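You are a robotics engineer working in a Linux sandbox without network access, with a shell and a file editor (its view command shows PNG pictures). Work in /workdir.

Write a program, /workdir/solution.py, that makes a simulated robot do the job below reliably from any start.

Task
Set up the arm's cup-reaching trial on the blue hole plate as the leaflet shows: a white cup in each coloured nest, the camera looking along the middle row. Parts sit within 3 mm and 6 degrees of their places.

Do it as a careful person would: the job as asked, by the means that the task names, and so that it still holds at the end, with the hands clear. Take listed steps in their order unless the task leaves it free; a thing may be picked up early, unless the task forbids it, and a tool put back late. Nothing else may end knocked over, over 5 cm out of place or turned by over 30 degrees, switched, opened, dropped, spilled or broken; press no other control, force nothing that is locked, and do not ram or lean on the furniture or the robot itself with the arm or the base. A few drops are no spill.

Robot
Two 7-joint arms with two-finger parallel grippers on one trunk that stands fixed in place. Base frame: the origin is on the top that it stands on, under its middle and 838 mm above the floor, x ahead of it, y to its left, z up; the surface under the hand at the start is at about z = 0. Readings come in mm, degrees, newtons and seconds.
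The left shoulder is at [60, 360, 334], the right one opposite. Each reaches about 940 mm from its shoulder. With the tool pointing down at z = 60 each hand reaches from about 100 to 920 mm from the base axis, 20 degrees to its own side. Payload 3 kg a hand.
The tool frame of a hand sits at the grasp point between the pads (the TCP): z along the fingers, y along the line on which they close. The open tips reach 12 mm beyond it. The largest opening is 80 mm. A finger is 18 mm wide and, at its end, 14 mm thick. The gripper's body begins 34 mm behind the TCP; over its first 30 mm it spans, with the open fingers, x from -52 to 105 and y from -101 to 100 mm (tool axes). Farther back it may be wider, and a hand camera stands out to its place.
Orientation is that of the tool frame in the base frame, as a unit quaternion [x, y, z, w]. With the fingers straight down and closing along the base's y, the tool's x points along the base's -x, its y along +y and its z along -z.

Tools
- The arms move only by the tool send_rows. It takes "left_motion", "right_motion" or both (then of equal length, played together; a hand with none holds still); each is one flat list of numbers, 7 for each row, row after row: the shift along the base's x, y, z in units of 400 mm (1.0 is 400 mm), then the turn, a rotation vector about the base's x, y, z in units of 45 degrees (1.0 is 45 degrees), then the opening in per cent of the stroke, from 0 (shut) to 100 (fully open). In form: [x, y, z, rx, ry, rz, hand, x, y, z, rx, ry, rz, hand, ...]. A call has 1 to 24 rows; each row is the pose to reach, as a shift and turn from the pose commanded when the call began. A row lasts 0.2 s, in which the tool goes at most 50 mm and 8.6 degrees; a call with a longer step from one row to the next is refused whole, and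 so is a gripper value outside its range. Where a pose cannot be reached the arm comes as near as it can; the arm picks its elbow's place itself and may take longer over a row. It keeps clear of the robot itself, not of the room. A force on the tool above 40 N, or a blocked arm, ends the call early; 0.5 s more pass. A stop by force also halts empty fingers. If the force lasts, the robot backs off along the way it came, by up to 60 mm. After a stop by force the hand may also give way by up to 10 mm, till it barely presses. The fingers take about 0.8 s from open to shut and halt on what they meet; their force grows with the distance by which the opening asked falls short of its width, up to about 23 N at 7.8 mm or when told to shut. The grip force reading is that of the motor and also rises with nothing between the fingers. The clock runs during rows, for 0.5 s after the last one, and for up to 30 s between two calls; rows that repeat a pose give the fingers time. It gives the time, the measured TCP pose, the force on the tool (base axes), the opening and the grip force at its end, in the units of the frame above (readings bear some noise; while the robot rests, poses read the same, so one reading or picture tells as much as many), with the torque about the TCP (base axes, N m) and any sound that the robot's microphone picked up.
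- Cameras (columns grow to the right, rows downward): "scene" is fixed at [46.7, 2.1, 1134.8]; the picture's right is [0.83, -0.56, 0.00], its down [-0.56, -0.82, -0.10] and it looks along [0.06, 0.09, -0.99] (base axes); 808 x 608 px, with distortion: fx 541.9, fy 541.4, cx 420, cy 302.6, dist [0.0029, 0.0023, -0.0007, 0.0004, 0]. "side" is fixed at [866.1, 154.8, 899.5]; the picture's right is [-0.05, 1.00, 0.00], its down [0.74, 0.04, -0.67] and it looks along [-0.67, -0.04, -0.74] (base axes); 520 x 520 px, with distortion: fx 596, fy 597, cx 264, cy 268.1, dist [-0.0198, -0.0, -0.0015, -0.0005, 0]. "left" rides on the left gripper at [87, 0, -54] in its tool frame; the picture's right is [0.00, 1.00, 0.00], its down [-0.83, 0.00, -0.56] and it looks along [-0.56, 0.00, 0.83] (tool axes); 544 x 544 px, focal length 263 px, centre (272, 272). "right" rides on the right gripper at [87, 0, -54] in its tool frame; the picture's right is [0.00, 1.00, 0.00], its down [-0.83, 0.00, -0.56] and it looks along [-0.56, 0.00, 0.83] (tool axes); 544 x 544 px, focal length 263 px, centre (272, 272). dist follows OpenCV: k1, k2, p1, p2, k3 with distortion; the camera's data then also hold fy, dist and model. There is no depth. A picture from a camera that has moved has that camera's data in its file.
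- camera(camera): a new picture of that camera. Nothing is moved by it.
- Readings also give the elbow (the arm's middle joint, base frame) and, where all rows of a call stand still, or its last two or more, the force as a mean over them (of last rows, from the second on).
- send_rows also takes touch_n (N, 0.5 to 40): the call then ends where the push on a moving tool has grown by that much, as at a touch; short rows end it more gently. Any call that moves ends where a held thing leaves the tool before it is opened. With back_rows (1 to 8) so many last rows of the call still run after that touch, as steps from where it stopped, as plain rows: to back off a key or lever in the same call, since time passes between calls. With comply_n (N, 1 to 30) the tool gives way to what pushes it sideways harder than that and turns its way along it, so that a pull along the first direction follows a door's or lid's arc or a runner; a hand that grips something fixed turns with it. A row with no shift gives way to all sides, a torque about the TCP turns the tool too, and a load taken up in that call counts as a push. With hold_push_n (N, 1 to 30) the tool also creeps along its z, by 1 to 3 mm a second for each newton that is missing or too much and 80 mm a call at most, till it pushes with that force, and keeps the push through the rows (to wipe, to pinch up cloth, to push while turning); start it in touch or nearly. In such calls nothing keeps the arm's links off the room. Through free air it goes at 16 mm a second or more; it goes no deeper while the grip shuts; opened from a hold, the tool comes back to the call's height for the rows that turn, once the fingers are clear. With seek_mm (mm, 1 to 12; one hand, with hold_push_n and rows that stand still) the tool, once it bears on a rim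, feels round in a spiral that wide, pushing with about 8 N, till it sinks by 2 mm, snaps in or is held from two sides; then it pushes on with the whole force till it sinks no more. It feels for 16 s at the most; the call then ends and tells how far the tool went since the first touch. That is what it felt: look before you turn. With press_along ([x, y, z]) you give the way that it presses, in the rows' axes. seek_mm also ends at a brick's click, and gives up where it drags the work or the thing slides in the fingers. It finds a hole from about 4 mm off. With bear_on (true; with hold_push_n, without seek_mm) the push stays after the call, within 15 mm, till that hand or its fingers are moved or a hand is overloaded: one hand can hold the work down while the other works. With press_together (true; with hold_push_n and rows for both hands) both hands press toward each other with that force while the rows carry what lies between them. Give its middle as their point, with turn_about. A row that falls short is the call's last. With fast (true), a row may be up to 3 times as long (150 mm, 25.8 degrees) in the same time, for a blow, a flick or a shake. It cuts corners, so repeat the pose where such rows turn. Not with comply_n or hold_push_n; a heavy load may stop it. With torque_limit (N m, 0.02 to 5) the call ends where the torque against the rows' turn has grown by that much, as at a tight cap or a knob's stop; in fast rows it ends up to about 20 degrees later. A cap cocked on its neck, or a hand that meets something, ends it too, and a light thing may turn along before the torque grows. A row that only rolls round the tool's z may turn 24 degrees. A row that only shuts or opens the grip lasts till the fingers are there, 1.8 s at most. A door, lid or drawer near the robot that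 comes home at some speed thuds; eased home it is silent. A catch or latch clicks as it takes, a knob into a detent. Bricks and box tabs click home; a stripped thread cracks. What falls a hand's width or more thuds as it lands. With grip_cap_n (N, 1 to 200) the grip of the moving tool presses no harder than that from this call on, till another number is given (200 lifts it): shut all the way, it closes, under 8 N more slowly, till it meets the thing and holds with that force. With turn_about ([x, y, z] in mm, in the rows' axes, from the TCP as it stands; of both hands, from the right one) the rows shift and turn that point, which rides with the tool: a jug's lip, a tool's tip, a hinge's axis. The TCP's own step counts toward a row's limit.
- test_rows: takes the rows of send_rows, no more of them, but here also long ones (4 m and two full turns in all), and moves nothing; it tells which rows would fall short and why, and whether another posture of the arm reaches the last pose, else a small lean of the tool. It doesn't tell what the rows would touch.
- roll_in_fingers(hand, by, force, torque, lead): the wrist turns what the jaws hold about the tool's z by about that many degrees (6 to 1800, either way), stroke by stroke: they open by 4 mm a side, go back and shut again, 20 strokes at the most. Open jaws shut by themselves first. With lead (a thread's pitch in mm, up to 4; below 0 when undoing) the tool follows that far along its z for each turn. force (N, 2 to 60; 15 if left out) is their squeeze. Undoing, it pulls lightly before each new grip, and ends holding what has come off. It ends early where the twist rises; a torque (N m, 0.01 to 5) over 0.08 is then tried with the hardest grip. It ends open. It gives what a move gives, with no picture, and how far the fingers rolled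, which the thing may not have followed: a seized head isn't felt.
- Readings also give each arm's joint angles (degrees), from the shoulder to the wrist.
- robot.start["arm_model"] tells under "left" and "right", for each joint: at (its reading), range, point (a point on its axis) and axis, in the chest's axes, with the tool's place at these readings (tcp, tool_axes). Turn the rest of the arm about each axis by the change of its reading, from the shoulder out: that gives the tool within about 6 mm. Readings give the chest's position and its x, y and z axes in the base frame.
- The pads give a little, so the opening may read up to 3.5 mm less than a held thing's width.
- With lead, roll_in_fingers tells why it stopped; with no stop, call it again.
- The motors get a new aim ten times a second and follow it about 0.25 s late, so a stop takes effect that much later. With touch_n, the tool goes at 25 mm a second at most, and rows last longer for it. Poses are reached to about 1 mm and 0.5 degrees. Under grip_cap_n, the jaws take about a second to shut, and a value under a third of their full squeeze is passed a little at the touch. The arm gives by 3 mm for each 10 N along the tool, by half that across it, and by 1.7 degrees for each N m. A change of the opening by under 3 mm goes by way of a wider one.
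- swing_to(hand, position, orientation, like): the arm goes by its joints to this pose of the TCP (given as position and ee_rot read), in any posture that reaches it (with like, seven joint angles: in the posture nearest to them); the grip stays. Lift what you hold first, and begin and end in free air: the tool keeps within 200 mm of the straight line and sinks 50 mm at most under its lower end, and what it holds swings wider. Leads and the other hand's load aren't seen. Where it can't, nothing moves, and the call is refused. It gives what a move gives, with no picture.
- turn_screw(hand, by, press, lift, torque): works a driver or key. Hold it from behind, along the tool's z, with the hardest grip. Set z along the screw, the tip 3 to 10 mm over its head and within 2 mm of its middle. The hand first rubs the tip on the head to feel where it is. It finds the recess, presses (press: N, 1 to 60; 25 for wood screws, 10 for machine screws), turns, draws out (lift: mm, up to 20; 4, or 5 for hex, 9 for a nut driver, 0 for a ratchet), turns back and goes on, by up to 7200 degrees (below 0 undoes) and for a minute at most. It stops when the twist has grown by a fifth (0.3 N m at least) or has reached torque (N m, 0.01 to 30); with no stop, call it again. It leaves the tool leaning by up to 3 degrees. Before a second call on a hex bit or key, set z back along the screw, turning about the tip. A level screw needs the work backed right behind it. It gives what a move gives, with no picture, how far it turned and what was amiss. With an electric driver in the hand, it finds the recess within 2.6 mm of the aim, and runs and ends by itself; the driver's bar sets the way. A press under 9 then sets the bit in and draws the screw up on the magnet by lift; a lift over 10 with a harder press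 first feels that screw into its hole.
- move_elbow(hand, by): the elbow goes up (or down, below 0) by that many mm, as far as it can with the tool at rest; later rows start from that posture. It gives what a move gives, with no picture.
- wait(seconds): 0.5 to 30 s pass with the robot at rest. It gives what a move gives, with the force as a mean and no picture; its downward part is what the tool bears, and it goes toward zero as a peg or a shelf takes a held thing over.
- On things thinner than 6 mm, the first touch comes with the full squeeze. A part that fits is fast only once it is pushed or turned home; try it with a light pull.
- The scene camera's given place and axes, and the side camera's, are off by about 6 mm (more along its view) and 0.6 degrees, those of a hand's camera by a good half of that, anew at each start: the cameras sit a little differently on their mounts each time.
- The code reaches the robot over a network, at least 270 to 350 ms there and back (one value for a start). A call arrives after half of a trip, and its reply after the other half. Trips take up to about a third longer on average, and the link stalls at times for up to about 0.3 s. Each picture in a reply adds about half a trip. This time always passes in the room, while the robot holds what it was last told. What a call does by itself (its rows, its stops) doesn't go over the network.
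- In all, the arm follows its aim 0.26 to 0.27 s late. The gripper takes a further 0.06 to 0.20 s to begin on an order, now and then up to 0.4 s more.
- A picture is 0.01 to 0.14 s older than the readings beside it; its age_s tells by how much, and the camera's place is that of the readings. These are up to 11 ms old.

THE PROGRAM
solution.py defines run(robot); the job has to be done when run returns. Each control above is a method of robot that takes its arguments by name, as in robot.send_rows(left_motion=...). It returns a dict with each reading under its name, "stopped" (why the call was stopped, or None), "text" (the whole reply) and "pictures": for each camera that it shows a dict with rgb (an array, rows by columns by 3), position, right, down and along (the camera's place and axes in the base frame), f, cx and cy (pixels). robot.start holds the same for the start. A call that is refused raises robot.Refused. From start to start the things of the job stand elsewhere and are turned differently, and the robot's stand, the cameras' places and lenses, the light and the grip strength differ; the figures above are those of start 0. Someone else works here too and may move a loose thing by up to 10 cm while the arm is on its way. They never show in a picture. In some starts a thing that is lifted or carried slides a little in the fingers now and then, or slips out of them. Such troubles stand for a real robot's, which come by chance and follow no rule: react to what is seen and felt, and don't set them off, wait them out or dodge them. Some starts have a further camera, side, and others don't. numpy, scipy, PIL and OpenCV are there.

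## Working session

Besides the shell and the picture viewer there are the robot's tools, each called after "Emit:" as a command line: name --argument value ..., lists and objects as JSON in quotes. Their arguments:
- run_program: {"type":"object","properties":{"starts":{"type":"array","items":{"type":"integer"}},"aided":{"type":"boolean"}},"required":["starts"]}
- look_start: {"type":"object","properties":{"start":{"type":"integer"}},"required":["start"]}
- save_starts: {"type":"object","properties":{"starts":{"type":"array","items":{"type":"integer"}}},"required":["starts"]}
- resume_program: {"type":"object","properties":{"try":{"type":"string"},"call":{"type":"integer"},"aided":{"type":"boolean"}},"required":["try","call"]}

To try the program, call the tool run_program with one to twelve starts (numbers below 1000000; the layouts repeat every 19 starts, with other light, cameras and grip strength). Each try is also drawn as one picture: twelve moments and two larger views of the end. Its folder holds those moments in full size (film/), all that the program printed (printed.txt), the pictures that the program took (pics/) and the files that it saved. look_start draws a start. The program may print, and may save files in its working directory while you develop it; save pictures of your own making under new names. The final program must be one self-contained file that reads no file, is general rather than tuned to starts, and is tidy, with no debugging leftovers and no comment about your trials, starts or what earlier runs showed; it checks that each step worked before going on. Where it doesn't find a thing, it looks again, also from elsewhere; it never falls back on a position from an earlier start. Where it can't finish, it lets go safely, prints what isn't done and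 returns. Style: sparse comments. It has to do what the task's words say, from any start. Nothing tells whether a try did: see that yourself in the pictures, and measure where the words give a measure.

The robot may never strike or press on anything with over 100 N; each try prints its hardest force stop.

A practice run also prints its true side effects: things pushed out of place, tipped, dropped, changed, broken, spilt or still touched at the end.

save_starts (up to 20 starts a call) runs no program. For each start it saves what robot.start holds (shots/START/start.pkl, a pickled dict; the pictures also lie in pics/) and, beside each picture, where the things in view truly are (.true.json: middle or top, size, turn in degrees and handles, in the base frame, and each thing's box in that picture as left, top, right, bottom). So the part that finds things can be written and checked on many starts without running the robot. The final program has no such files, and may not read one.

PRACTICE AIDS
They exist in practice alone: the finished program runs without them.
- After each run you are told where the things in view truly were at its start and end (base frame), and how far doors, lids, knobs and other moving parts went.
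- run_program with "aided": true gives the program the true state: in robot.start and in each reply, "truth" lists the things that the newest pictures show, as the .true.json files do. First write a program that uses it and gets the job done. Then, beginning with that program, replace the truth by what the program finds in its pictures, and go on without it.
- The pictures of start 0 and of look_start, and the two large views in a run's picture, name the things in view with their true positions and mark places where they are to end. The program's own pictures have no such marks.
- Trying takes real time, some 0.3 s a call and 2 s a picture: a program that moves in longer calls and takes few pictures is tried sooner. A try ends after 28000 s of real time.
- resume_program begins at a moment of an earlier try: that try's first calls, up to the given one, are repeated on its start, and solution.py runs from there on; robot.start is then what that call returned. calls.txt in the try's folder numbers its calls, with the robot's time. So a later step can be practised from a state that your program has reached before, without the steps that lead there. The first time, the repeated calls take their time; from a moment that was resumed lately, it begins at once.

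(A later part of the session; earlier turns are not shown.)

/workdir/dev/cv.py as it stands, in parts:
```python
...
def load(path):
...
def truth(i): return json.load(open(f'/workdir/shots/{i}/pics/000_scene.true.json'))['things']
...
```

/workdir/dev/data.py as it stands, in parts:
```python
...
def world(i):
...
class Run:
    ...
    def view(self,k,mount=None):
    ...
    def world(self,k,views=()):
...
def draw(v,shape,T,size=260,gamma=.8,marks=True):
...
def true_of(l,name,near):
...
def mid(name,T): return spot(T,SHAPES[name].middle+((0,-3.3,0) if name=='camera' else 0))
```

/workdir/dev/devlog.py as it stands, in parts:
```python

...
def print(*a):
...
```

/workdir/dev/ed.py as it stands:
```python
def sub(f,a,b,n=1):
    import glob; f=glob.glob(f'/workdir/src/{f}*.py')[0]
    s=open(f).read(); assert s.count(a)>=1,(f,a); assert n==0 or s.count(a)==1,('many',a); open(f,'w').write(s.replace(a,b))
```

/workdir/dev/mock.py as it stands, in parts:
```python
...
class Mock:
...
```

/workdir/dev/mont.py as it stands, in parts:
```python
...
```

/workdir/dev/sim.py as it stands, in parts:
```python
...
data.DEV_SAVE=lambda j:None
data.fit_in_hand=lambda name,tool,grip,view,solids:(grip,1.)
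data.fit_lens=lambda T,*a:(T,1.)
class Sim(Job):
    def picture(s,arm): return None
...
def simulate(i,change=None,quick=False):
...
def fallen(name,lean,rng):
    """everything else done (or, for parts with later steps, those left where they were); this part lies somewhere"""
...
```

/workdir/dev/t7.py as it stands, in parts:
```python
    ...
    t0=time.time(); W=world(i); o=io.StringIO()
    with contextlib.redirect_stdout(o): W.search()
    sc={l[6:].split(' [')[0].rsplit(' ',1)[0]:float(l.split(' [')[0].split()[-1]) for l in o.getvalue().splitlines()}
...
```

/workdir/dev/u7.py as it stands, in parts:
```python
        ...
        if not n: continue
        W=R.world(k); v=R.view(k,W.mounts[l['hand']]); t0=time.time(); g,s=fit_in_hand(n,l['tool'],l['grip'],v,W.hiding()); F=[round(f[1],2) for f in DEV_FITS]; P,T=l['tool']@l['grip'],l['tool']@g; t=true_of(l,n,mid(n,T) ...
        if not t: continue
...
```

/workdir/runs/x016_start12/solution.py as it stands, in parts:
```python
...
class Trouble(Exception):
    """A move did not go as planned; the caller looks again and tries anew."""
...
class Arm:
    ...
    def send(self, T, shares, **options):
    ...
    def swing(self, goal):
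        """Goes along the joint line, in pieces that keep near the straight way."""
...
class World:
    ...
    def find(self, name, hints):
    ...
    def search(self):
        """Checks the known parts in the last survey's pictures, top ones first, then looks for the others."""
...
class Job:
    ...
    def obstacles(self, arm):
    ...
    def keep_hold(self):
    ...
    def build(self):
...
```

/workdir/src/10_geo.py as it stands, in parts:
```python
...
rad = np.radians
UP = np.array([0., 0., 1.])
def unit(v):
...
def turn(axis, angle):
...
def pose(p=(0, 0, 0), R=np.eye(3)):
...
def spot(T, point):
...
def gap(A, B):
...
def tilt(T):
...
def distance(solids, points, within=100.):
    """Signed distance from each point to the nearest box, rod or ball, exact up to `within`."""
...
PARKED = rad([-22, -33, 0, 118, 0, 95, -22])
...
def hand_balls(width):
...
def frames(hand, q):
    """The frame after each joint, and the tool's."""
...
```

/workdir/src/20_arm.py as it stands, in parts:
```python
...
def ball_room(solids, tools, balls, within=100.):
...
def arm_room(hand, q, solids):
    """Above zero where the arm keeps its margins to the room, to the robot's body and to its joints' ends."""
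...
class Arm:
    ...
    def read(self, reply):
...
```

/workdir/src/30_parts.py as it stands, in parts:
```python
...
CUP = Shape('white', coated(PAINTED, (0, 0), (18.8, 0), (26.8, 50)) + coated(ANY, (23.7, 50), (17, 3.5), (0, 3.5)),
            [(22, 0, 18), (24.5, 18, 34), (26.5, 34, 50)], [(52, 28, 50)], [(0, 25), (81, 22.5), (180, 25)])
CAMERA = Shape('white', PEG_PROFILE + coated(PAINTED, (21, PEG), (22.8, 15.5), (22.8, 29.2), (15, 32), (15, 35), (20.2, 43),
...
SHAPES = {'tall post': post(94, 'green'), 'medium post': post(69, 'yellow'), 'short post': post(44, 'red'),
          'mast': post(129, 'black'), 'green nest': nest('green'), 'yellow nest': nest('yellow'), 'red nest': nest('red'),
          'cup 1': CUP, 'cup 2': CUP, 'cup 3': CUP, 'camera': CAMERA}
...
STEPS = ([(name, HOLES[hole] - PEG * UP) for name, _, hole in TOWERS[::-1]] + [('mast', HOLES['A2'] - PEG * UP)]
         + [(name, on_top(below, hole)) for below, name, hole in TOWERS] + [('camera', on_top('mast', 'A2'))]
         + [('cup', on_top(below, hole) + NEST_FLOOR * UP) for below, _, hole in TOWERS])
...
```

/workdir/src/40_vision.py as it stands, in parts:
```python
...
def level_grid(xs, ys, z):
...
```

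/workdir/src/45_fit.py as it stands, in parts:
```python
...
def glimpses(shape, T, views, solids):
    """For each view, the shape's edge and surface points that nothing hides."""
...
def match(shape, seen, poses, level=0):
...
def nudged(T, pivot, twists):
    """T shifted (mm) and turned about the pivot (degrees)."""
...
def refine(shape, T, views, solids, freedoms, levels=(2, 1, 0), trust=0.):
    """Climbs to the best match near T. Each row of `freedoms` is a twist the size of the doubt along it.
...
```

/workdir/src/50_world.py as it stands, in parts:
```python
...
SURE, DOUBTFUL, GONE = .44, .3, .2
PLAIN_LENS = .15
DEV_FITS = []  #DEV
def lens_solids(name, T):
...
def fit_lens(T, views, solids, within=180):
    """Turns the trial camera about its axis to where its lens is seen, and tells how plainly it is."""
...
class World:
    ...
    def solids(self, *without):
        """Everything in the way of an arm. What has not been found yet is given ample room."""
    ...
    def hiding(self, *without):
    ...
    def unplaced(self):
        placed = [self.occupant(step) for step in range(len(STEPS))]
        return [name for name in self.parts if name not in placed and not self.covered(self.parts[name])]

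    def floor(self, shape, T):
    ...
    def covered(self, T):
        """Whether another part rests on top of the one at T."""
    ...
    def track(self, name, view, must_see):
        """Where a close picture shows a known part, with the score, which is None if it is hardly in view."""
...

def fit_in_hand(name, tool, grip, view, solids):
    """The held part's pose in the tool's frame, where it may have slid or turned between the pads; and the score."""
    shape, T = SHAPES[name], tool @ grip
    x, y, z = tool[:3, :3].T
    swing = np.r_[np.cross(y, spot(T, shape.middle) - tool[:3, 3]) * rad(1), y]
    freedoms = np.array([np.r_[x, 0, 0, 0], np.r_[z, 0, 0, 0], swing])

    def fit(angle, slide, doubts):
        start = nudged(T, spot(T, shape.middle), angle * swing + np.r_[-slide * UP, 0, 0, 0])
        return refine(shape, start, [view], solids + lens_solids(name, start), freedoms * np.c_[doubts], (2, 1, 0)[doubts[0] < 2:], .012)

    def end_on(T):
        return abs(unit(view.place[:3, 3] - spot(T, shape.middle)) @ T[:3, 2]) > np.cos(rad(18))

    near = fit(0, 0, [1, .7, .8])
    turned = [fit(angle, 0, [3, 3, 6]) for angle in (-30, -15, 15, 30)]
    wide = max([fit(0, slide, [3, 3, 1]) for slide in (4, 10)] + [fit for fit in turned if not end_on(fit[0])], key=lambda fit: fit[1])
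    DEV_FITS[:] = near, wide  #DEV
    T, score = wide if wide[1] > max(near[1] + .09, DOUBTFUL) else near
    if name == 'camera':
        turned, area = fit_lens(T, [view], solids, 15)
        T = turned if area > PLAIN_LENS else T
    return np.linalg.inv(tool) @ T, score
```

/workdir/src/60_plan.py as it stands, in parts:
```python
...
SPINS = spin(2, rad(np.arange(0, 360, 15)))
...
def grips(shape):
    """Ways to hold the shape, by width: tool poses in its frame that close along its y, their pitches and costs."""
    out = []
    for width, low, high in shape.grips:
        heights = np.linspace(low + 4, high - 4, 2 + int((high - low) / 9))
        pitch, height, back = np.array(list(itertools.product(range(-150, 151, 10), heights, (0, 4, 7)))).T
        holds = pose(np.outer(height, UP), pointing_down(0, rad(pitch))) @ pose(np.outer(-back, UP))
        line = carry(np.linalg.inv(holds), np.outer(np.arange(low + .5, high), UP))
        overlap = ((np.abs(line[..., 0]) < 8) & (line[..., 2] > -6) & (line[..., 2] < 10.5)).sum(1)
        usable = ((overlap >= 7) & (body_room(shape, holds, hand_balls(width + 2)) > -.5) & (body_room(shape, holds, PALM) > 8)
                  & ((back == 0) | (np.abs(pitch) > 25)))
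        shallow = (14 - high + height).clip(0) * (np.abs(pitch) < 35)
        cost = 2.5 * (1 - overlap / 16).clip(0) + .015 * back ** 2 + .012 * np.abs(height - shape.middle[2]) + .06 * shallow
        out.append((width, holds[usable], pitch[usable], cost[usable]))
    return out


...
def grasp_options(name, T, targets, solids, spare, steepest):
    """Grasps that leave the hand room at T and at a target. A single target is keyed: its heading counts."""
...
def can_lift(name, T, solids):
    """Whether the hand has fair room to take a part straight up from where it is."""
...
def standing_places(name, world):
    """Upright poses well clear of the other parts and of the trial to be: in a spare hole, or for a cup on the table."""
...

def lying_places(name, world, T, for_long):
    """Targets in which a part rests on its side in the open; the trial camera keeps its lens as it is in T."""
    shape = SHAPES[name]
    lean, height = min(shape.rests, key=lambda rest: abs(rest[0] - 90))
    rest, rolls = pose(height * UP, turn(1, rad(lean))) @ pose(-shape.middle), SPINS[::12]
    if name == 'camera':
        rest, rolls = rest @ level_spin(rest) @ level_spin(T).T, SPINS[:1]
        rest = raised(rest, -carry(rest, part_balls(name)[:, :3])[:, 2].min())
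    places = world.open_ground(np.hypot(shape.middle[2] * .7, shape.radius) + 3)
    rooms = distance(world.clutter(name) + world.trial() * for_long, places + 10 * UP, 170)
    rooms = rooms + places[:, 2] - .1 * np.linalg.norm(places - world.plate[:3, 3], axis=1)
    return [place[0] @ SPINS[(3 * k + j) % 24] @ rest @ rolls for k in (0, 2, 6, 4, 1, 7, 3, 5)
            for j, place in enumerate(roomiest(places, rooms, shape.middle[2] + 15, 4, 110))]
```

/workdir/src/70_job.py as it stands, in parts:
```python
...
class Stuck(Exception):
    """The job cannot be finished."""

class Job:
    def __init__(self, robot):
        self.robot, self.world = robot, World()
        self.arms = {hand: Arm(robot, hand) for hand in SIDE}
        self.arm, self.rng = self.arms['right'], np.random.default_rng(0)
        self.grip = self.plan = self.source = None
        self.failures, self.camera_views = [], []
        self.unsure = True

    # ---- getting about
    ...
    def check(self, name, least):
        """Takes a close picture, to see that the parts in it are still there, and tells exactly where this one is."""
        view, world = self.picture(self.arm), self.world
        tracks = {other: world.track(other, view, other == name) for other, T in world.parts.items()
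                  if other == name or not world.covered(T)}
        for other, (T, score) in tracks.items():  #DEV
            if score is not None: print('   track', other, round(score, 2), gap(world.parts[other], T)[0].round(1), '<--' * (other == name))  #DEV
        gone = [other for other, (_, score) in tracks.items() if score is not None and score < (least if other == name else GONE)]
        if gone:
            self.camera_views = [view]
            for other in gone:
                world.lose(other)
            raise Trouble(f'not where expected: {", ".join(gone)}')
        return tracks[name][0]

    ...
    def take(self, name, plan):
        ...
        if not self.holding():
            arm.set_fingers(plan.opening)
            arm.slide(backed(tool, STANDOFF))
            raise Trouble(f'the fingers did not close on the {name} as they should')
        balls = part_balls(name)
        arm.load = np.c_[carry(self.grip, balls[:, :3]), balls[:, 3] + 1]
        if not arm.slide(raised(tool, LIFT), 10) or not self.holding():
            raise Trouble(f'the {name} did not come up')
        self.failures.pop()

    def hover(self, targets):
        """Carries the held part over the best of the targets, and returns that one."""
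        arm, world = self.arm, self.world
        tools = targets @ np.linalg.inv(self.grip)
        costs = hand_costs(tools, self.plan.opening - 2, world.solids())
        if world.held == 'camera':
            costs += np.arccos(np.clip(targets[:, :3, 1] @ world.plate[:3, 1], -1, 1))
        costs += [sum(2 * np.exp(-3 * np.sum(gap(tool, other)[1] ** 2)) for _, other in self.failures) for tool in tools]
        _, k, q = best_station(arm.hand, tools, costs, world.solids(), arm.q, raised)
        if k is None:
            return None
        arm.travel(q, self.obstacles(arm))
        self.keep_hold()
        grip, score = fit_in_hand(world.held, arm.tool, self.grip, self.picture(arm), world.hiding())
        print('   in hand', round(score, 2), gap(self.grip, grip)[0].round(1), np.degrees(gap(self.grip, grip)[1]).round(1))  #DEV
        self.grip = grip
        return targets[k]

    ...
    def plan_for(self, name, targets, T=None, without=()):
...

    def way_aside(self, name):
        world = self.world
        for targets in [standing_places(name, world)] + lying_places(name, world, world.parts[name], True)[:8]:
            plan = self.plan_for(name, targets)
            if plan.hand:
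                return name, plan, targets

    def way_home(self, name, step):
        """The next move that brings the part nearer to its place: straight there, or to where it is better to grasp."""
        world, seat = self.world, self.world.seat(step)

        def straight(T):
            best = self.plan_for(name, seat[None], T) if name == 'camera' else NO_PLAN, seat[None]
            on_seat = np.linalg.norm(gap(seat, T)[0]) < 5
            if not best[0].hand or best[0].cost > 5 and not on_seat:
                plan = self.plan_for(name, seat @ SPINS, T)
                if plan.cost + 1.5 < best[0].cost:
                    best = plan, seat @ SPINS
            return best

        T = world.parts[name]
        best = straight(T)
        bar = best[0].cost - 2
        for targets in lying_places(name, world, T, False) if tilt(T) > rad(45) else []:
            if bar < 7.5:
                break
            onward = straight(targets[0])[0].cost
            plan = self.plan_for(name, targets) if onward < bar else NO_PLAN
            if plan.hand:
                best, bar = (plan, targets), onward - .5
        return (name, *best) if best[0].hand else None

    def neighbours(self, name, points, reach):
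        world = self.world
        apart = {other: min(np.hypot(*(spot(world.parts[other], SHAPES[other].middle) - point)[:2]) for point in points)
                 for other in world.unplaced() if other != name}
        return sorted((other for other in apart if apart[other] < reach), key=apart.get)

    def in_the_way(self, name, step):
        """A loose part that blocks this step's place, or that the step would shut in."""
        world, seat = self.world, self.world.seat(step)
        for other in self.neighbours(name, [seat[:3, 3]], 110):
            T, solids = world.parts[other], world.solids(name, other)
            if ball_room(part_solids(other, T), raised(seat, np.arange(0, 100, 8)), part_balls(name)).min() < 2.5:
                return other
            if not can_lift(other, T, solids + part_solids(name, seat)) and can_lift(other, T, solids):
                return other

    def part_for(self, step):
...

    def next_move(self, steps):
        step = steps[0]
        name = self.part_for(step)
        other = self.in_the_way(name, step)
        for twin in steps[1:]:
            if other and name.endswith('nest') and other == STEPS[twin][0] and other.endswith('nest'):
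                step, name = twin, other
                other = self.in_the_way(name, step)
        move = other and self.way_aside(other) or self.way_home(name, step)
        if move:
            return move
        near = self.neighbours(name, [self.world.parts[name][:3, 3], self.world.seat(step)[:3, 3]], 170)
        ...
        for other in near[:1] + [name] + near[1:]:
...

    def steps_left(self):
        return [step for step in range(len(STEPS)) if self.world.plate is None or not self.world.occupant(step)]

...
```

```bash
cd /workdir/dev; export OMP_NUM_THREADS=1 OPENBLAS_NUM_THREADS=1
grep -n -A24 "^MOVE medium post" ../runs/016_start1/log.txt | cut -c1-190 | grep -v track;  grep -n -A16 "^MOVE red nest" ../runs/016_start8/log.txt | cut -c1-190 | grep -v track
python3 - <<'E'
from data import *
ims=[]
for r,k in (('016_start1',16),('016_start1',17),('016_start8',22)):
    R=Run(r); l=R.L[k]; n=l['held']; W=R.world(k); v=R.view(k); g,s=fit_in_hand(n,l['tool'],l['grip'],v,W.hiding())
    print(true_of(l,n,mid(n,l['tool']@g)))
    ims.append(np.vstack([draw(v,SHAPES[n],l['tool']@l['grip'],400),draw(v,SHAPES[n],l['tool']@g,400)]))
cv2.imwrite('m1.png',np.hstack(ims))
E
```

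```text
79:MOVE medium post left 1.1 to [365.  10.   4.] 24 hold [ 0.  0. 45.] 10.0 open 40
80-  138s left swing  at [ 274.1 -279.7  114.3] off [ 0.  -0.   0.5] 0.4 w 40.1 F [-0.1, -0.6, -0.1] 
81-  139s left rows  at [ 274.2 -279.7  113.8] off [ 0.1 -0.   0. ] 0.2 w 40.1 F [0.4, 0.1, 0.0] 
82-   picture 15 [309.57  10.16   0.  ] [-0.1  0.5  1.9]
84-  144s left rows touch at [ 260.5 -280.4   45.8] off [-0.4 -0.5  0.9] 0.2 w 40.1 F [-1.0, 0.1, -0.7] 
85-  145s left rows grip_ at [ 261. -280.   46.] off [ 0.1 -0.1  1.1] 0.2 w 25.6 F [-0.5, -0.4, 0.4] 
86-  147s left rows  at [ 260.6 -279.6  104.7] off [-0.3  0.3 -0.2] 0.2 w 25.1 F [0.8, -1.1, -0.7] 
87-  150s left swing  at [365.2  10.2 209.9] off [ 0.5 -0.1 -0.1] 0.2 w 25.1 F [0.0, 0.1, -0.8] 
88-  152s left swing  at [364.4  10.6 109.9] off [-0.3  0.3 -0.1] 0.2 w 25.1 F [0.2, 0.2, -0.5] 
89-   picture 16 [309.5   10.04   0.  ] [-0.5  0.7  1.8]
90-   in hand 0.07 [-0.3 -0.  -0.1] [ 0.  -0.1 -0. ]
91-  155s left rows touch at [365.1  10.   78.1] off [ 0.6 -0.2 10.1] 0.3 w 25.0 F [-0.4, 0.3, 0.3] stopped in row 2 (left hand): the force on the tool changed 
92-  158s left rows hold_ press at [365.3   9.6  78. ] off [ 0.2 -0.4 -0.1] 0.2 w 25.0 F [-2.0, 0.5, 7.3] 
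93-  176s left rows hold_ seek_ press at [361.8   6.8  73.4] off [-3.3 -3.2 -4.7] 0.3 w 25.4 F [-0.1, -0.3, 3.8] 
94-   lowered [-2.7 -3.4 23.4]
95-  177s left rows  at [362.3   7.3 112.2] off [ 0.5  0.5 -1.2] 0.2 w 24.8 F [0.3, -0.7, -0.8] 
96-  180s left swing  at [364.5  10.4 110.1] off [0.  0.1 0.1] 0.4 w 24.8 F [0.3, 0.0, -1.7] 
97-   picture 17 [309.43   9.96   0.  ] [-0.6  0.4  1.8]
98-   in hand 0.31 [-3.6 -0.  16.2] [-0.  -0.6 -0. ]
99-  183s left rows touch at [365.   10.6  86.8] off [0.5 0.2 2.3] 0.3 w 24.8 F [0.5, 0.0, 0.7] stopped in row 2 (left hand): the force on the tool changed 
100-  186s left rows hold_ press at [365.8   9.8  86.6] off [ 0.8 -0.8 -0.2] 0.1 w 24.8 F [0.6, -0.1, 6.5] 
101-  195s left rows hold_ seek_ press at [367.8   9.6  72.2] off [  2.8  -1.  -14.6] 1.4 w 24.8 F [0.2, 0.6, 0.7] stopped in row 4 (left hand): it sank and bears again, or is
102-   lowered [ 3.3 -0.8  5.7]
103-  196s left rows grip_ at [367.8   9.6  72.1] off [ 0.   0.  -0.1] 0.0 w 40.1 F [0.0, -0.2, -0.1] 
130:MOVE red nest right 5.2 to [255. -45.  34.] 24 hold [-2. -1. 28.] 40.0 open 66
131-  196s left swing  at [394.6 495.6 553. ] off [0.4 0.6 0.4] 0.3 w 39.9 F [0.5, -0.4, 1.2] 
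132-  200s right swing  at [ 578.2 -173.5  365.4] off [-0.1  0.3 -0.2] 0.3 w 79.9 F [0.6, -0.2, 0.4] 
133-  203s right swing  at [334.2 198.4  95.5] off [-0.1 -0.1 -0.1] 0.3 w 79.9 F [-0.7, -0.4, 0.3] 
134-  204s right rows  at [334.4 198.2  95.6] off [ 0.1 -0.3 -0. ] 0.3 w 65.9 F [0.3, 1.1, -0.6] 
135-   picture 21 [310.21   9.72   0.  ] [-0.7  4.1 -1.9]
138-  209s right rows touch at [343.7 192.6  25.2] off [-0.  -0.5 -1.5] 0.2 w 65.9 F [-0.5, -0.9, 0.4] 
139-  211s right rows grip_ at [343.6 192.6  25.3] off [-0.1 -0.5 -1.4] 0.3 w 51.1 F [0.0, -0.1, -0.8] 
140-  213s right rows  at [344.3 193.4  85.7] off [ 0.6  0.3 -1. ] 0.2 w 51.1 F [-0.2, 0.0, 0.1] 
141-  216s right swing  at [344.8 193.6 259.9] off [ 0.8 -0.1 -0.4] 0.1 w 51.1 F [-0.4, -0.4, -0.4] 
142-  218s right swing  at [256.3 -45.1 121.7] off [-0.2  0.1  0.4] 0.3 w 51.1 F [-0.1, -0.1, -0.9] 
143-   picture 22 [310.21   9.72   0.  ] [-0.7  4.1 -1.9]
144-   in hand 0.47 [-5.8 -0.   1.6] [-0.  -7.8 -0. ]
145-  222s right rows touch at [258.8 -44.   77.1] off [ 0.2  1.2 -0.4] 0.3 w 51.1 F [-0.4, 0.1, 0.0] 
146-  223s right rows touch at [258.9 -45.1  78.3] off [0.4 1.4 0.5] 0.2 w 51.1 F [-1.4, -1.3, -0.6] 
{'name': 'medium post', 'centre': [366.0, 11.0, 71.0], 'size': [26.0, 26.0, 69.0], 'yaw': -163.0, 'tilt': 1, 'foot_top_z': [36.0, 105.0]}
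{'name': 'medium post', 'centre': [367.0, 9.0, 76.0], 'size': [26.0, 26.0, 69.0], 'yaw': 122.0, 'tilt': 4, 'foot_top_z': [40.0, 111.0]}
{'name': 'red cup nest', 'centre': [254.0, -45.0, 110.0], 'size': [52.0, 52.0, 29.0], 'yaw': -162.0, 'tilt': 3, 'foot_top_z': [93.0, 126.0]}
```

View /workdir/dev/m1.png

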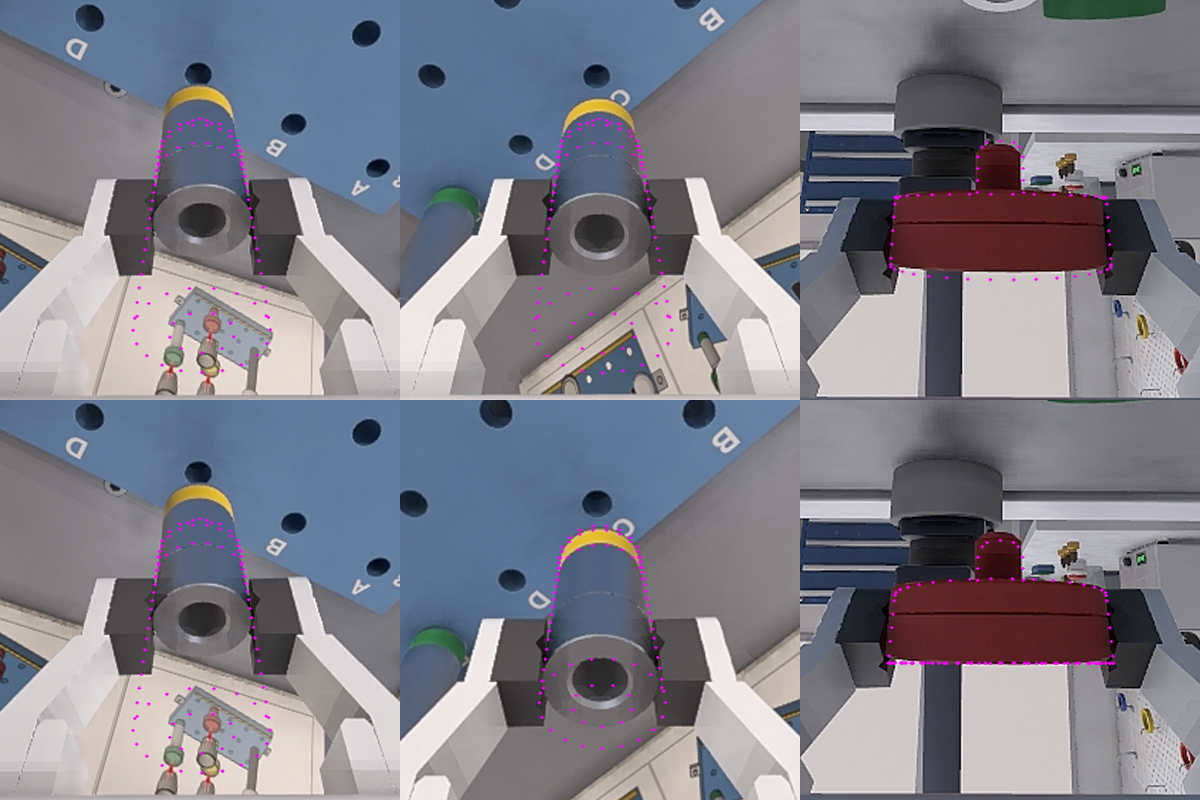

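```bash
cd /workdir/dev; export OMP_NUM_THREADS=1 OPENBLAS_NUM_THREADS=1
python3 - <<'E'
s=open('/workdir/src/50_world.py').read()
a=s.index('def fit_in_hand(')
s=s[:a]+'''def fit_in_hand(name, tool, grip, view, solids):
    """The held part's pose in the tool's frame, where it may have slid or turned between the pads."""
    shape, T = SHAPES[name], tool @ grip
    (x, y, z), middle = tool[:3, :3].T, spot(T, shape.middle)
    freedoms = np.array([np.r_[x, 0, 0, 0], np.r_[z, 0, 0, 0], np.r_[np.cross(y, middle - tool[:3, 3]) * rad(1), y]])

    def fit(start, doubts, levels):
        return refine(shape, start, [view], solids + lens_solids(name, start), freedoms * np.c_[doubts], levels, .012)

    best, score = fit(T, [1, .7, .8], (1, 0))
    bar, seen = max(score + .09, DOUBTFUL), glimpses(shape, T, [view], solids + lens_solids(name, T))
    DEV_FITS[:] = (best, score), (best, 0)  #DEV
    for angle in (0, -15, 15, -30, 30):
        starts = nudged(T, middle, level_grid(np.arange(-32, 33, 4), np.arange(-8, 37, 4), angle).reshape(-1, 3) @ freedoms)
        starts = starts[distance(shape.solids(np.eye(4)), spot(np.linalg.inv(starts), tool[:3, 3])) < 9]
        slid, score = fit(starts[match(shape, seen, starts, 2).argmax()], [3, 3, 6 if angle else 1], (2, 1, 0))
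        end_on = abs(unit(view.place[:3, 3] - middle) @ slid[:3, 2]) > np.cos(rad(18))
        if score > DEV_FITS[1][1] and not (angle and end_on): DEV_FITS[1] = slid, score  #DEV
        if score > bar and not (angle and end_on):
            best, bar = slid, score + .03
    if name == 'camera':
        turned, area = fit_lens(best, [view], solids, 15)
        best = turned if area > PLAIN_LENS else best
    return np.linalg.inv(tool) @ best
'''
open('/workdir/src/50_world.py','w').write(s)
from ed import sub
sub('70','''        grip, score = fit_in_hand(world.held, arm.tool, self.grip, self.picture(arm), world.hiding())
        print('   in hand', round(score, 2), gap(self.grip, grip)[0].round(1), np.degrees(gap(self.grip, grip)[1]).round(1))  #DEV
        self.grip = grip
''','''        grip = self.grip  #DEV
        self.grip = fit_in_hand(world.held, arm.tool, self.grip, self.picture(arm), world.hiding())
        print('   in hand', *[round(f[1], 2) for f in DEV_FITS], gap(grip, self.grip)[0].round(1), np.degrees(gap(grip, self.grip)[1]).round(1))  #DEV
''')
s=open('u7.py').read().replace("g,s=fit_in_hand(n,l['tool'],l['grip'],v,W.hiding());","g=fit_in_hand(n,l['tool'],l['grip'],v,W.hiding()); s=DEV_FITS[0][1];").replace("F=[round(f[1],2)","F=[round(float(f[1]),2)")
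open('u7.py','w').write(s)
s=open('sim.py').read().replace("view,solids:(grip,1.)","view,solids:grip")
open('sim.py','w').write(s)
E
python3 u7.py '015*' > /tmp/a.txt & python3 u7.py '016*'; wait; cat /tmp/a.txt
```

```text
post 25 prior mean [ 0.2 -0.  -0.   0.2] sd [0.7 0.3 0.4 0.3] | fit mean [-0.3 -0.  -0.1  0.3] sd [0.6 0.3 0.5 0.3] score [0.04 0.48] wide-near [0.02 0.02 0.04 0.06 0.43 0.45] t 0.2
     /016_start1 16 p10 [ 1.7  0.4 27.4] -1 | [ 0.1  0.4 -0.8] -1 0.07 [0.07, 0.52]
     /016_start1 17 p10 [ 2.7 -0.7 22.6] -4 | [-0.4 -0.7 -0.3] 1 0.04 [0.04, 0.47]
mast 7 prior mean [-0.2  0.3 -0.3 -0.3] sd [0.5 0.5 0.3 0.5] | fit mean [-0.8  0.3 -0.3 -0.2] sd [0.4 0.5 0.5 0.5] score [0.33 0.51] wide-near [-0.04 -0.01 -0.01  0.01  0.05  0.05] t 0.3
nest 22 prior mean [-0.1  0.1  0.1 -0.6] sd [0.6 0.5 0.6 1.2] | fit mean [-0.7  0.1 -0.4 -0.1] sd [1.  0.5 0.6 1. ] score [0.33 0.54] wide-near [0.03 0.04 0.04 0.06 0.07 0.12] t 0.3
     /016_start0 45 p10 [0.1 0.7 0.5] -4 | [-0.5  0.7 -0.3] -3 0.46 [0.46, 0.5]
     /016_start8 22 p40 [ 0.9  0.  -1.1] -3 | [-4.7  0.  -1.1] -2 0.33 [0.33, 0.45]
cup 21 prior mean [-0.2  0.2 -0.3  0.1] sd [0.6 0.4 0.6 0.2] | fit mean [-0.8  0.2 -0.3  0.3] sd [0.4 0.4 0.5 0.2] score [0.25 0.41] wide-near [0.02 0.02 0.02 0.02 0.03 0.04] t 0.3
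camera 12 prior mean [ 0.  -0.1  0.1 -0.1] sd [0.5 0.3 0.3 0.5] | fit mean [ 0.  -0.   0.1  0. ] sd [0.7 0.4 0.4 0.4] score [0.19 0.37] wide-near [0.   0.   0.01 0.01 0.04 0.06] t 0.3
post 27 prior mean [-0.1  0.   0.2  0.1] sd [0.6 0.4 0.9 0.3] | fit mean [-0.1  0.  -0.2  0.2] sd [0.5 0.4 0.5 0.3] score [0.25 0.46] wide-near [0.02 0.02 0.02 0.03 0.13 0.21] t 0.2
     /015_start0 32 p60 [-0.7  0.3  3.3] 0 | [ 0.9  0.3 -1. ] 0 0.26 [0.26, 0.39]
     /015_start0 33 p49 [ 6.1  0.  -0.1] -14 | [ 5.3  0.  -0.6] -13 0.46 [0.46, 0.46]
     /015_start0 34 p50 [10.6 -0.  -3.7] -32 | [9.7 0.  7.3] -32 0.25 [0.25, 0.46]
     /015_start0 59 p48 [ 7.  -0.3 -2.1] -21 | [ 6.4 -0.3 -2.9] -20 0.46 [0.46, 0.43]
     /015_start0 60 p49 [ 9.7  0.1 -5.5] -31 | [10.   0.1 -5.5] -31 0.39 [0.39, 0.4]
mast 5 prior mean [-0.2  0.2 -0.3  0.3] sd [0.5 0.2 0.5 0.1] | fit mean [-0.8  0.2 -0.6  0.2] sd [0.5 0.2 0.4 0.1] score [0.46 0.55] wide-near [-0.12 -0.06 -0.01 -0.01  0.02] t 0.2
nest 15 prior mean [-0.2 -0.1  0.  -0.6] sd [0.8 0.3 0.4 0.8] | fit mean [-0.5 -0.1 -0.4 -0.1] sd [0.5 0.3 0.5 0.9] score [0.45 0.53] wide-near [0.01 0.01 0.02 0.03 0.03 0.04] t 0.2
cup 13 prior mean [-0.5 -0.  -0.1  0.2] sd [1.  0.5 0.3 0.1] | fit mean [-1.  -0.  -0.1  0.4] sd [0.5 0.5 0.6 0.1] score [0.29 0.45] wide-near [0.01 0.01 0.02 0.02 0.03 0.03] t 0.2
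     /015_start3 38 p30 [-2.3  0.4 -0.2] 0 | [-1.6  0.4  0.8] 0 0.47 [0.47, 0.48]
camera 7 prior mean [ 0.3 -0.2  0.2 -0.5] sd [0.5 0.6 0.4 0.7] | fit mean [ 0.1 -0.2  0.5 -0.4] sd [0.4 0.7 0.7 0.8] score [0.18 0.32] wide-near [-0.05  0.    0.01  0.01  0.02  0.05] t 0.2
```

```bash
cd /workdir/dev; export OMP_NUM_THREADS=1 OPENBLAS_NUM_THREADS=1
python3 - <<'E'
from ed import sub
sub('50','''        slid, score = fit(starts[match(shape, seen, starts, 2).argmax()], [3, 3, 6 if angle else 1], (2, 1, 0))
''','''        odds = match(shape, seen, starts, 2) - .003 * np.linalg.norm(spot(starts - T, shape.middle), axis=1)
        slid, score = fit(starts[odds.argmax()], [3, 3, 6 if angle else 2], (2, 1, 0))
''')
E
python3 u7.py '015*' > /tmp/a.txt & python3 u7.py '016*'; wait; cat /tmp/a.txt | grep -v "start0 [356][0349] "
```

```text
post 25 prior mean [ 0.2 -0.  -0.   0.2] sd [0.7 0.3 0.4 0.3] | fit mean [-0.3 -0.  -0.1  0.3] sd [0.6 0.3 0.5 0.3] score [0.04 0.48] wide-near [0.02 0.03 0.04 0.06 0.43 0.45] t 0.3
     /016_start1 16 p10 [ 1.7  0.4 27.4] -1 | [ 0.2  0.4 -0.8] -1 0.07 [0.07, 0.52]
     /016_start1 17 p10 [ 2.7 -0.7 22.6] -4 | [-0.4 -0.7 -0.3] 1 0.04 [0.04, 0.47]
mast 7 prior mean [-0.2  0.3 -0.3 -0.3] sd [0.5 0.5 0.3 0.5] | fit mean [-0.8  0.3 -0.3 -0.2] sd [0.4 0.5 0.5 0.5] score [0.33 0.51] wide-near [-0.01  0.    0.    0.01  0.05  0.06] t 0.3
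nest 22 prior mean [-0.1  0.1  0.1 -0.6] sd [0.6 0.5 0.6 1.2] | fit mean [-0.7  0.1 -0.3 -0.1] sd [0.8 0.5 0.6 1. ] score [0.33 0.54] wide-near [0.04 0.06 0.06 0.06 0.07 0.13] t 0.3
     /016_start0 45 p10 [0.1 0.7 0.5] -4 | [-0.5  0.7 -0.3] -3 0.46 [0.46, 0.52]
     /016_start8 22 p40 [ 0.9  0.  -1.1] -3 | [-3.4  0.  -0.8] -1 0.33 [0.33, 0.46]
cup 21 prior mean [-0.2  0.2 -0.3  0.1] sd [0.6 0.4 0.6 0.2] | fit mean [-0.8  0.2 -0.3  0.3] sd [0.4 0.4 0.5 0.2] score [0.25 0.41] wide-near [0.02 0.03 0.03 0.03 0.04 0.04] t 0.3
camera 12 prior mean [ 0.  -0.1  0.1 -0.1] sd [0.5 0.3 0.3 0.5] | fit mean [ 0.  -0.   0.1  0. ] sd [0.7 0.4 0.4 0.4] score [0.19 0.37] wide-near [0.01 0.01 0.01 0.03 0.04 0.07] t 0.3
post 27 prior mean [-0.1  0.   0.2  0.1] sd [0.6 0.4 0.9 0.3] | fit mean [-0.1  0.  -0.2  0.2] sd [0.5 0.4 0.5 0.3] score [0.25 0.46] wide-near [0.03 0.03 0.03 0.07 0.13 0.21] t 0.2
     /015_start0 32 p60 [-0.7  0.3  3.3] 0 | [ 0.9  0.3 -1. ] 0 0.26 [0.26, 0.39]
mast 5 prior mean [-0.2  0.2 -0.3  0.3] sd [0.5 0.2 0.5 0.1] | fit mean [-0.8  0.2 -0.6  0.2] sd [0.5 0.2 0.4 0.1] score [0.46 0.55] wide-near [-0.12 -0.06 -0.02  0.    0.02] t 0.3
nest 15 prior mean [-0.2 -0.1  0.  -0.6] sd [0.8 0.3 0.4 0.8] | fit mean [-0.5 -0.1 -0.4 -0.1] sd [0.5 0.3 0.5 0.9] score [0.45 0.53] wide-near [0.03 0.03 0.04 0.04 0.05 0.05] t 0.2
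cup 13 prior mean [-0.5 -0.  -0.1  0.2] sd [1.  0.5 0.3 0.1] | fit mean [-1.  -0.  -0.1  0.4] sd [0.5 0.5 0.6 0.1] score [0.29 0.45] wide-near [0.01 0.02 0.02 0.03 0.03 0.04] t 0.3
     /015_start3 38 p30 [-2.3  0.4 -0.2] 0 | [-1.6  0.4  0.8] 0 0.47 [0.47, 0.48]
camera 7 prior mean [ 0.3 -0.2  0.2 -0.5] sd [0.5 0.6 0.4 0.7] | fit mean [ 0.1 -0.2  0.5 -0.4] sd [0.4 0.7 0.7 0.8] score [0.18 0.32] wide-near [-0.01  0.01  0.01  0.02  0.03  0.05] t 0.2
```

```bash
cd /workdir/dev; export OMP_NUM_THREADS=1 OPENBLAS_NUM_THREADS=1
python3 - <<'E'
from ed import sub
sub('30',"[(52, 28, 50)], [(0, 25)","[(52, 28, 50), (44, 2, 26)], [(0, 25)")
sub('60',"range(-150, 151, 10)","range(-170, 181, 10)")
sub('60','''def lying_places(name, world, T, for_long):
    """Targets in which a part rests on its side in the open; the trial camera keeps its lens as it is in T."""
    shape = SHAPES[name]
    lean, height = min(shape.rests, key=lambda rest: abs(rest[0] - 90))
    rest, rolls = pose(height * UP, turn(1, rad(lean))) @ pose(-shape.middle), SPINS[::12]
''','''def lying_places(name, world, T, for_long, lean=90):
    """Targets in which a part rests in the open, leaning about so much; the trial camera keeps its lens as it is in T."""
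    shape = SHAPES[name]
    lean, height = min(shape.rests, key=lambda rest: abs(rest[0] - lean))
    rest, rolls = pose(height * UP, turn(1, rad(lean))) @ pose(-shape.middle), SPINS[::2 if lean == 180 else 12]
''')
s=open('/workdir/src/70_job.py').read()
a=s.index('    def way_aside('); b=s.index('    def way_home(')
s=s[:a]+'''    def way_aside(self, name):
        world, T = self.world, self.world.parts[name]
        choices = [standing_places(name, world)] + lying_places(name, world, T, True)[:8]
        for targets in choices + lying_places(name, world, T, True, 180)[:4 * (tilt(T) > rad(150))]:
            plan = self.plan_for(name, targets)
            if plan.hand:
                return name, plan, targets

'''+s[b:]
a=s.index('    def neighbours('); b=s.index('    def in_the_way(')
s=s[:a]+'''    def neighbours(self, name, among, points, reach):
        middles = {other: spot(self.world.parts[other], SHAPES[other].middle) for other in among if other != name}
        apart = {other: min(np.hypot(*(middle - point)[:2]) for point in points) for other, middle in middles.items()}
        return sorted((other for other in apart if apart[other] < reach), key=apart.get)

'''+s[b:]
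s=s.replace("self.neighbours(name, [seat[:3, 3]], 110)","self.neighbours(name, world.unplaced(), [seat[:3, 3]], 110)")
a=s.index('    def next_move('); b=s.index('    def steps_left(')
s=s[:a]+'''    def dig_out(self, name):
        """For a part that no hand gets at: takes the top off a stack that hems it in, even one that is finished."""
        world, T = self.world, self.world.parts[name]
        tops = self.neighbours(name, world.tops(), [spot(T, SHAPES[name].middle)], 170)
        tops.sort(key=lambda top: (not can_lift(name, T, world.solids(name, *world.stack(top))), top not in world.unplaced()))
        self.trapped = name
        return first(self.way_aside(top) for top in tops)

    def make_room(self, name, step):
        """Moves the loose part that is most in the way, or this one itself, into the open; they take turns."""
        world, seat = self.world, self.world.seat(step)
        near = self.neighbours(name, world.unplaced(), [world.parts[name][:3, 3], seat[:3, 3]], 170)
        near.sort(key=lambda other: self.plan_for(name, seat @ SPINS, without=[other]).cost)
        return first(self.way_aside(other) for other in sorted(near[:1] + [name] + near[1:], key=self.moved.count))

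    def next_move(self, steps):
        if self.trapped in self.world.unplaced():
            name = self.trapped
            move = self.way_aside(name) or self.dig_out(name)
        else:
            step = steps[0]
            name = self.part_for(step)
            other = self.in_the_way(name, step)
            for twin in steps[1:]:
                if other == STEPS[twin][0] and name.endswith('nest') and other.endswith('nest'):
                    step, name = twin, other
                    other = self.in_the_way(name, step)
            move = (other and (self.way_aside(other) or self.dig_out(other))
                    or self.way_home(name, step) or self.make_room(name, step) or self.dig_out(name))
        if not move:
            raise Stuck(f'I find no way to grasp the {name}')
        return move

'''+s[b:]
s=s.replace('''class Job:
''','''def first(options):
    return next(filter(None, options), None)


class Job:
''')
s=s.replace("self.grip = self.plan = self.source = None\n        self.failures, self.camera_views = [], []","self.grip = self.plan = self.source = self.trapped = None\n        self.failures, self.moved, self.camera_views = [], [], []")
s=s.replace('''        self.failures.pop()
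''','''        self.failures.pop()
        self.moved.append(name)
        self.trapped = None if name == self.trapped else self.trapped
''')
s=s.replace('''        tracks = {other: world.track(other, view, other == name) for other, T in world.parts.items()
                  if other == name or not world.covered(T)}
''','''        tracks = {other: world.track(other, view, other == name) for other in {name, *world.tops()}}
''')
open('/workdir/src/70_job.py','w').write(s)
sub('50','''        return [name for name in self.parts if name not in placed and not self.covered(self.parts[name])]
''','''        return [name for name in self.tops() if name not in placed]

    def tops(self):
        return [name for name, T in self.parts.items() if not self.covered(T)]

    def stack(self, name):
        return [other for other, T in self.parts.items() if np.hypot(*gap(T, self.parts[name])[0][:2]) < 5]
''')
E
(python3 sim.py drop "cup 3" 180 0 6 > /tmp/a.txt 2>&1 &  python3 sim.py drop "cup 2" 81 2 5;  python3 sim.py drop "green nest" 180 3 4; wait; cat /tmp/a.txt)
```

```text
cup 2 81 [ 195. -108.   23.] 2 ok 58s cpu 15 c2:r4.6*81 c2:l3.8 []
cup 2 81 [  24. -152.   22.] 3 ok 31s cpu 22 c2:l9.2 ['no clear way for the left arm', 'no clear way for the left arm', 'no clear way for the left arm']
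cup 2 81 [333. -52.  41.] 4 ok 87s cpu 127 gn:r2.1*0 c2:r4.9*81 gn:r1.8 c3:r0.8 []
green nest 180 [  24. -152.   15.] 3 ok 98s cpu 269 gn:l3.9*180 gn:r18.6*90 gn:r8.0 ['no clear way for the right arm']
Still running in the background as job /tmp/bash_jobs.1000/2dcd5669da15 (pid 3835).
```

```bash
cd /workdir/dev; export OMP_NUM_THREADS=1 OPENBLAS_NUM_THREADS=1; cat /tmp/a.txt; pkill -f sim.py
cat > v2.py <<'E'
from sim import *
for w,h,p,c in grips(CUP): print(w,sorted(set(p.astype(int).tolist())))
r=Mock(data.__dict__,0); j=Sim(r); j.moves=[]; j.truth=list(pickle.load(open(f'/workdir/dev/w0.pkl','rb'))); j.truth[0][2,3]=0
fallen('cup 3',180,np.random.default_rng(0))(j); W=j.world; W.plate,W.leaflet,W.parts=j.truth
for h,a in j.arms.items(): a.q=PARKED.copy()
T=W.parts['cup 3']
for tg in lying_places('cup 3',W,T,False)[:3]:
    t0=time.time(); g=grasp_options('cup 3',T,tg,W.solids('cup 3'),14,rad(86)); p=j.plan_for('cup 3',tg); print(tg[0,:3,3],len(g),p.cost,time.time()-t0)
    t0=time.time(); p=j.plan_for('cup 3',W.seat(10)@SPINS,tg[0]); print('  onward',p.cost,time.time()-t0)
E
timeout 200 python3 v2.py
```

```text
cup 3 180 [415. 378.  25.] 0 ok 55s cpu 27 c3:l9.7*81 c3:l4.2 []
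cup 3 180 [294. 355.  25.] 1 ok 53s cpu 26 c3:l9.3*81 c3:l3.7 []
cup 3 180 [ 195. -108.   25.] 2 ok 64s cpu 36 c3:r7.7*81 c3:l3.9 ['no clear way for the right arm', 'no clear way for the right arm', 'no clear way for the right arm', 'no clear way for the right arm']
cup 3 180 [  24. -152.   25.] 3 ok 81s cpu 226 c3:l4.5*180 c3:l13.2*81 c3:l4.9 []
52 [-120, -110, -100, -90, -80, -70, -60, -50, -40, -30, -20, -10, 0, 10, 20, 30, 40, 50, 60, 70, 80, 90, 100, 110, 120, 180]
44 [-170, -160, -150, -140, -130, -120, -110, -100, -90, -80, -70, 70, 80, 90, 100, 110, 120, 130, 140, 150, 160, 170, 180]
cup 3 180 [415. 378.  25.] [ 285.48 -225.22   18.59] 0 inf 2.4150338172912598
  onward 5.0333220000123875 7.306846618652344
[345.47 338.48  18.59] 0 inf 1.8304851055145264
  onward 4.84025248945923 4.23957896232605
[452.87 377.68  18.59] 36 9.710331793928304 4.485478401184082
  onward 4.817371607752017 5.937434434890747
```

```bash
cd /workdir/dev; export OMP_NUM_THREADS=1 OPENBLAS_NUM_THREADS=1
(timeout 570 python3 sim.py -v drop "cup 3" 180 4 5 > /tmp/a.txt 2>&1 &)
cat > v3.py <<'E'
from sim import *
orig=Arm.route
def route(s,goal,solids):
    t0=time.time(); r=orig(s,goal,solids)
    if r is None:
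        balls=np.vstack([hand_balls(max(s.width,s.opening)),s.load]); N=np.array([s.q,goal]); T=frames(s.hand,N)[7]
        print('FAIL',s.hand,np.degrees(N).round().tolist(),'tool',T[:,:3,3].round().tolist(),'lean',np.degrees(np.arccos(-T[:,2,2])).round(),'room',ball_room(solids,T,balls).round(1),'arm',arm_room(s.hand,N,solids).round(1),'load',len(s.load),'w',s.width,f'{time.time()-t0:.1f}s',flush=True)
        pickle.dump((s.hand,s.q,goal,solids,s.width,s.opening,s.load),open(f'/tmp/route_{abs(hash(goal.tobytes()))%10000}.pkl','wb'))
    return r
Arm.route=route
for n,l,seed in (('cup 2',81,3),('cup 3',180,2)): simulate(seed,fallen(n,l,np.random.default_rng(seed)),True)
E
timeout 400 python3 v3.py | uniq -w 80; cat /tmp/a.txt
```

```text
cup 2 81 [  24. -152.   22.] FAIL left [[-22.0, -33.0, 0.0, 118.0, 0.0, 95.0, -22.0], [44.0, 25.0, 41.0, 136.0, 5.0, 24.0, -145.0]] tool [[394.0, 495.0, 553.0], [60.0, -157.0, 98.0]] lean [ 0. 18.] room [54.  16.5] arm [7. 7.] load 0 w 80.0 1.2s
FAIL left [[-22.0, -33.0, 0.0, 118.0, 0.0, 95.0, -22.0], [44.0, 25.0, 41.0, 136.0, 5.0, 24.0, -145.0]] tool [[394.0, 495.0, 553.0], [60.0, -157.0, 98.0]] lean [ 0. 18.] room [54.  16.5] arm [7. 7.] load 0 w 80.0 1.7s
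FAIL left [[-22.0, -33.0, 0.0, 118.0, 0.0, 95.0, -22.0], [49.0, 23.0, 37.0, 136.0, 11.0, 24.0, 31.0]] tool [[394.0, 495.0, 553.0], [60.0, -157.0, 98.0]] lean [ 0. 18.] room [54.  16.5] arm [7. 7.] load 0 w 80.0 1.2s
FAIL left [[-22.0, -33.0, 0.0, 118.0, 0.0, 95.0, -22.0], [44.0, 25.0, 41.0, 136.0, 5.0, 24.0, -145.0]] tool [[394.0, 495.0, 553.0], [60.0, -157.0, 98.0]] lean [ 0. 18.] room [54.  16.5] arm [7. 7.] load 0 w 80.0 1.9s
FAIL left [[47.0, 26.0, 40.0, 135.0, 4.0, 22.0, -142.0], [62.0, 34.0, -3.0, 101.0, 1.0, 115.0, -1.0]] tool [[39.0, -162.0, 92.0], [268.0, 4.0, 183.0]] lean [18. 70.] room [30.3 44.5] arm [7. 7.] load 90 w 0.0 2.1s
3 ok 31s cpu 22 c2:l9.2 ['no clear way for the left arm', 'no clear way for the left arm', 'no clear way for the left arm']
cup 3 180 [ 195. -108.   25.] FAIL right [[-58.0, 45.0, 70.0, 168.0, 35.0, 36.0, 32.0], [78.0, 54.0, -16.0, 85.0, -15.0, 21.0, 55.0]] tool [[195.0, -108.0, 104.0], [398.0, 346.0, 80.0]] lean [70. 29.] room [16.1 54. ] arm [7. 7.] load 90 w 0.0 0.4s
FAIL right [[-58.0, 45.0, 70.0, 168.0, 35.0, 36.0, 32.0], [78.0, 54.0, -16.0, 85.0, -15.0, 21.0, 55.0]] tool [[195.0, -108.0, 104.0], [398.0, 346.0, 80.0]] lean [70. 29.] room [16.1 54. ] arm [7. 7.] load 90 w 0.0 0.3s
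2 ok 64s cpu 34 c3:r7.7*81 c3:l3.9 ['no clear way for the right arm', 'no clear way for the right arm', 'no clear way for the right arm', 'no clear way for the right arm']
```

```bash
cd /workdir/dev; export OMP_NUM_THREADS=1 OPENBLAS_NUM_THREADS=1; cat /tmp/a.txt
cat > drophook.py <<'E'

# practice only: let go of the part at a random point of its first carry
_DROP, _dropped, _take, _swing, _JOB = np.random.default_rng(), collections.Counter(), Job.take, Arm.swing, []
DROP_P = {'post': .25, 'mast': .3, 'nest': .45, 'camera': .6, 'cup': .6}
def take(self, name, plan):
    _take(self, name, plan)
    p = [v for k, v in DROP_P.items() if k in name][0]
    _JOB[:] = [self] if not _dropped[name] and _DROP.random() < p and sum(_dropped.values()) < 6 else []
    _dropped[name] += bool(_JOB)
def travel(self, goal, solids, _travel=Arm.travel):
    if _JOB and len(self.load):
        job = _JOB.pop(); chain = [self.q] + (self.route(goal, solids) or [goal]); u = _DROP.random() * (len(chain) - 1); k = int(u)
        for q in chain[1:k + 1] + [chain[k] + (u - k) * (chain[k + 1] - chain[k])]: self.swing(q)
        print('DROP', job.world.held, 'from', (self.tool @ job.grip)[:3, 3].round())
        self.opening = min(80, self.width + 16); self.send(pose(_DROP.uniform(-12, 12, 3) * (1, 1, 0)) @ self.aim, [.3, .7, 1])
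        raise Trouble('dropped on purpose')
    _travel(self, goal, solids)
Job.take, Arm.travel = take, travel
MOST_MOVES = 70
E
cat > build.sh <<'E'
#!/bin/bash
# build.sh dev|drop|final
cd /workdir
case $1 in
final) cat src/*.py | grep -v '#DEV$' > solution.py;;
drop) cat src/*.py dev/devlog.py dev/drophook.py > solution.py;;
*) cat src/*.py dev/devlog.py > solution.py;;
esac
python3 -c "import ast;ast.parse(open('/workdir/solution.py').read())" && wc -l solution.py
E
python3 - <<'E'
from ed import sub
sub('70','''        arm.travel(q, self.obstacles(arm))
        self.keep_hold()
''','''        self.failures.append((arm.hand, tools[k]))
        arm.travel(q, self.obstacles(arm))
        self.failures.pop()
        self.keep_hold()
''')
sub('50','''    def find(self, name, hints):
        solids, best = self.hiding(), (None, DOUBTFUL)''','''    def find(self, name, hints, least):
        solids, best = self.hiding(), (None, least)''')
sub('50','def search(self):','def search(self, least):')
sub('50','self.find(name, [])','self.find(name, [], least)')
sub('50','self.find(name, [known])','self.find(name, [known], least)')
sub('70','world.search()','world.search(DOUBTFUL - .02 * round_number)')
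E
sed -i 's/W.search()/W.search(DOUBTFUL)/' t7.py
./build.sh drop; pkill -f sim.py
```

```text
1705 solution.py
```

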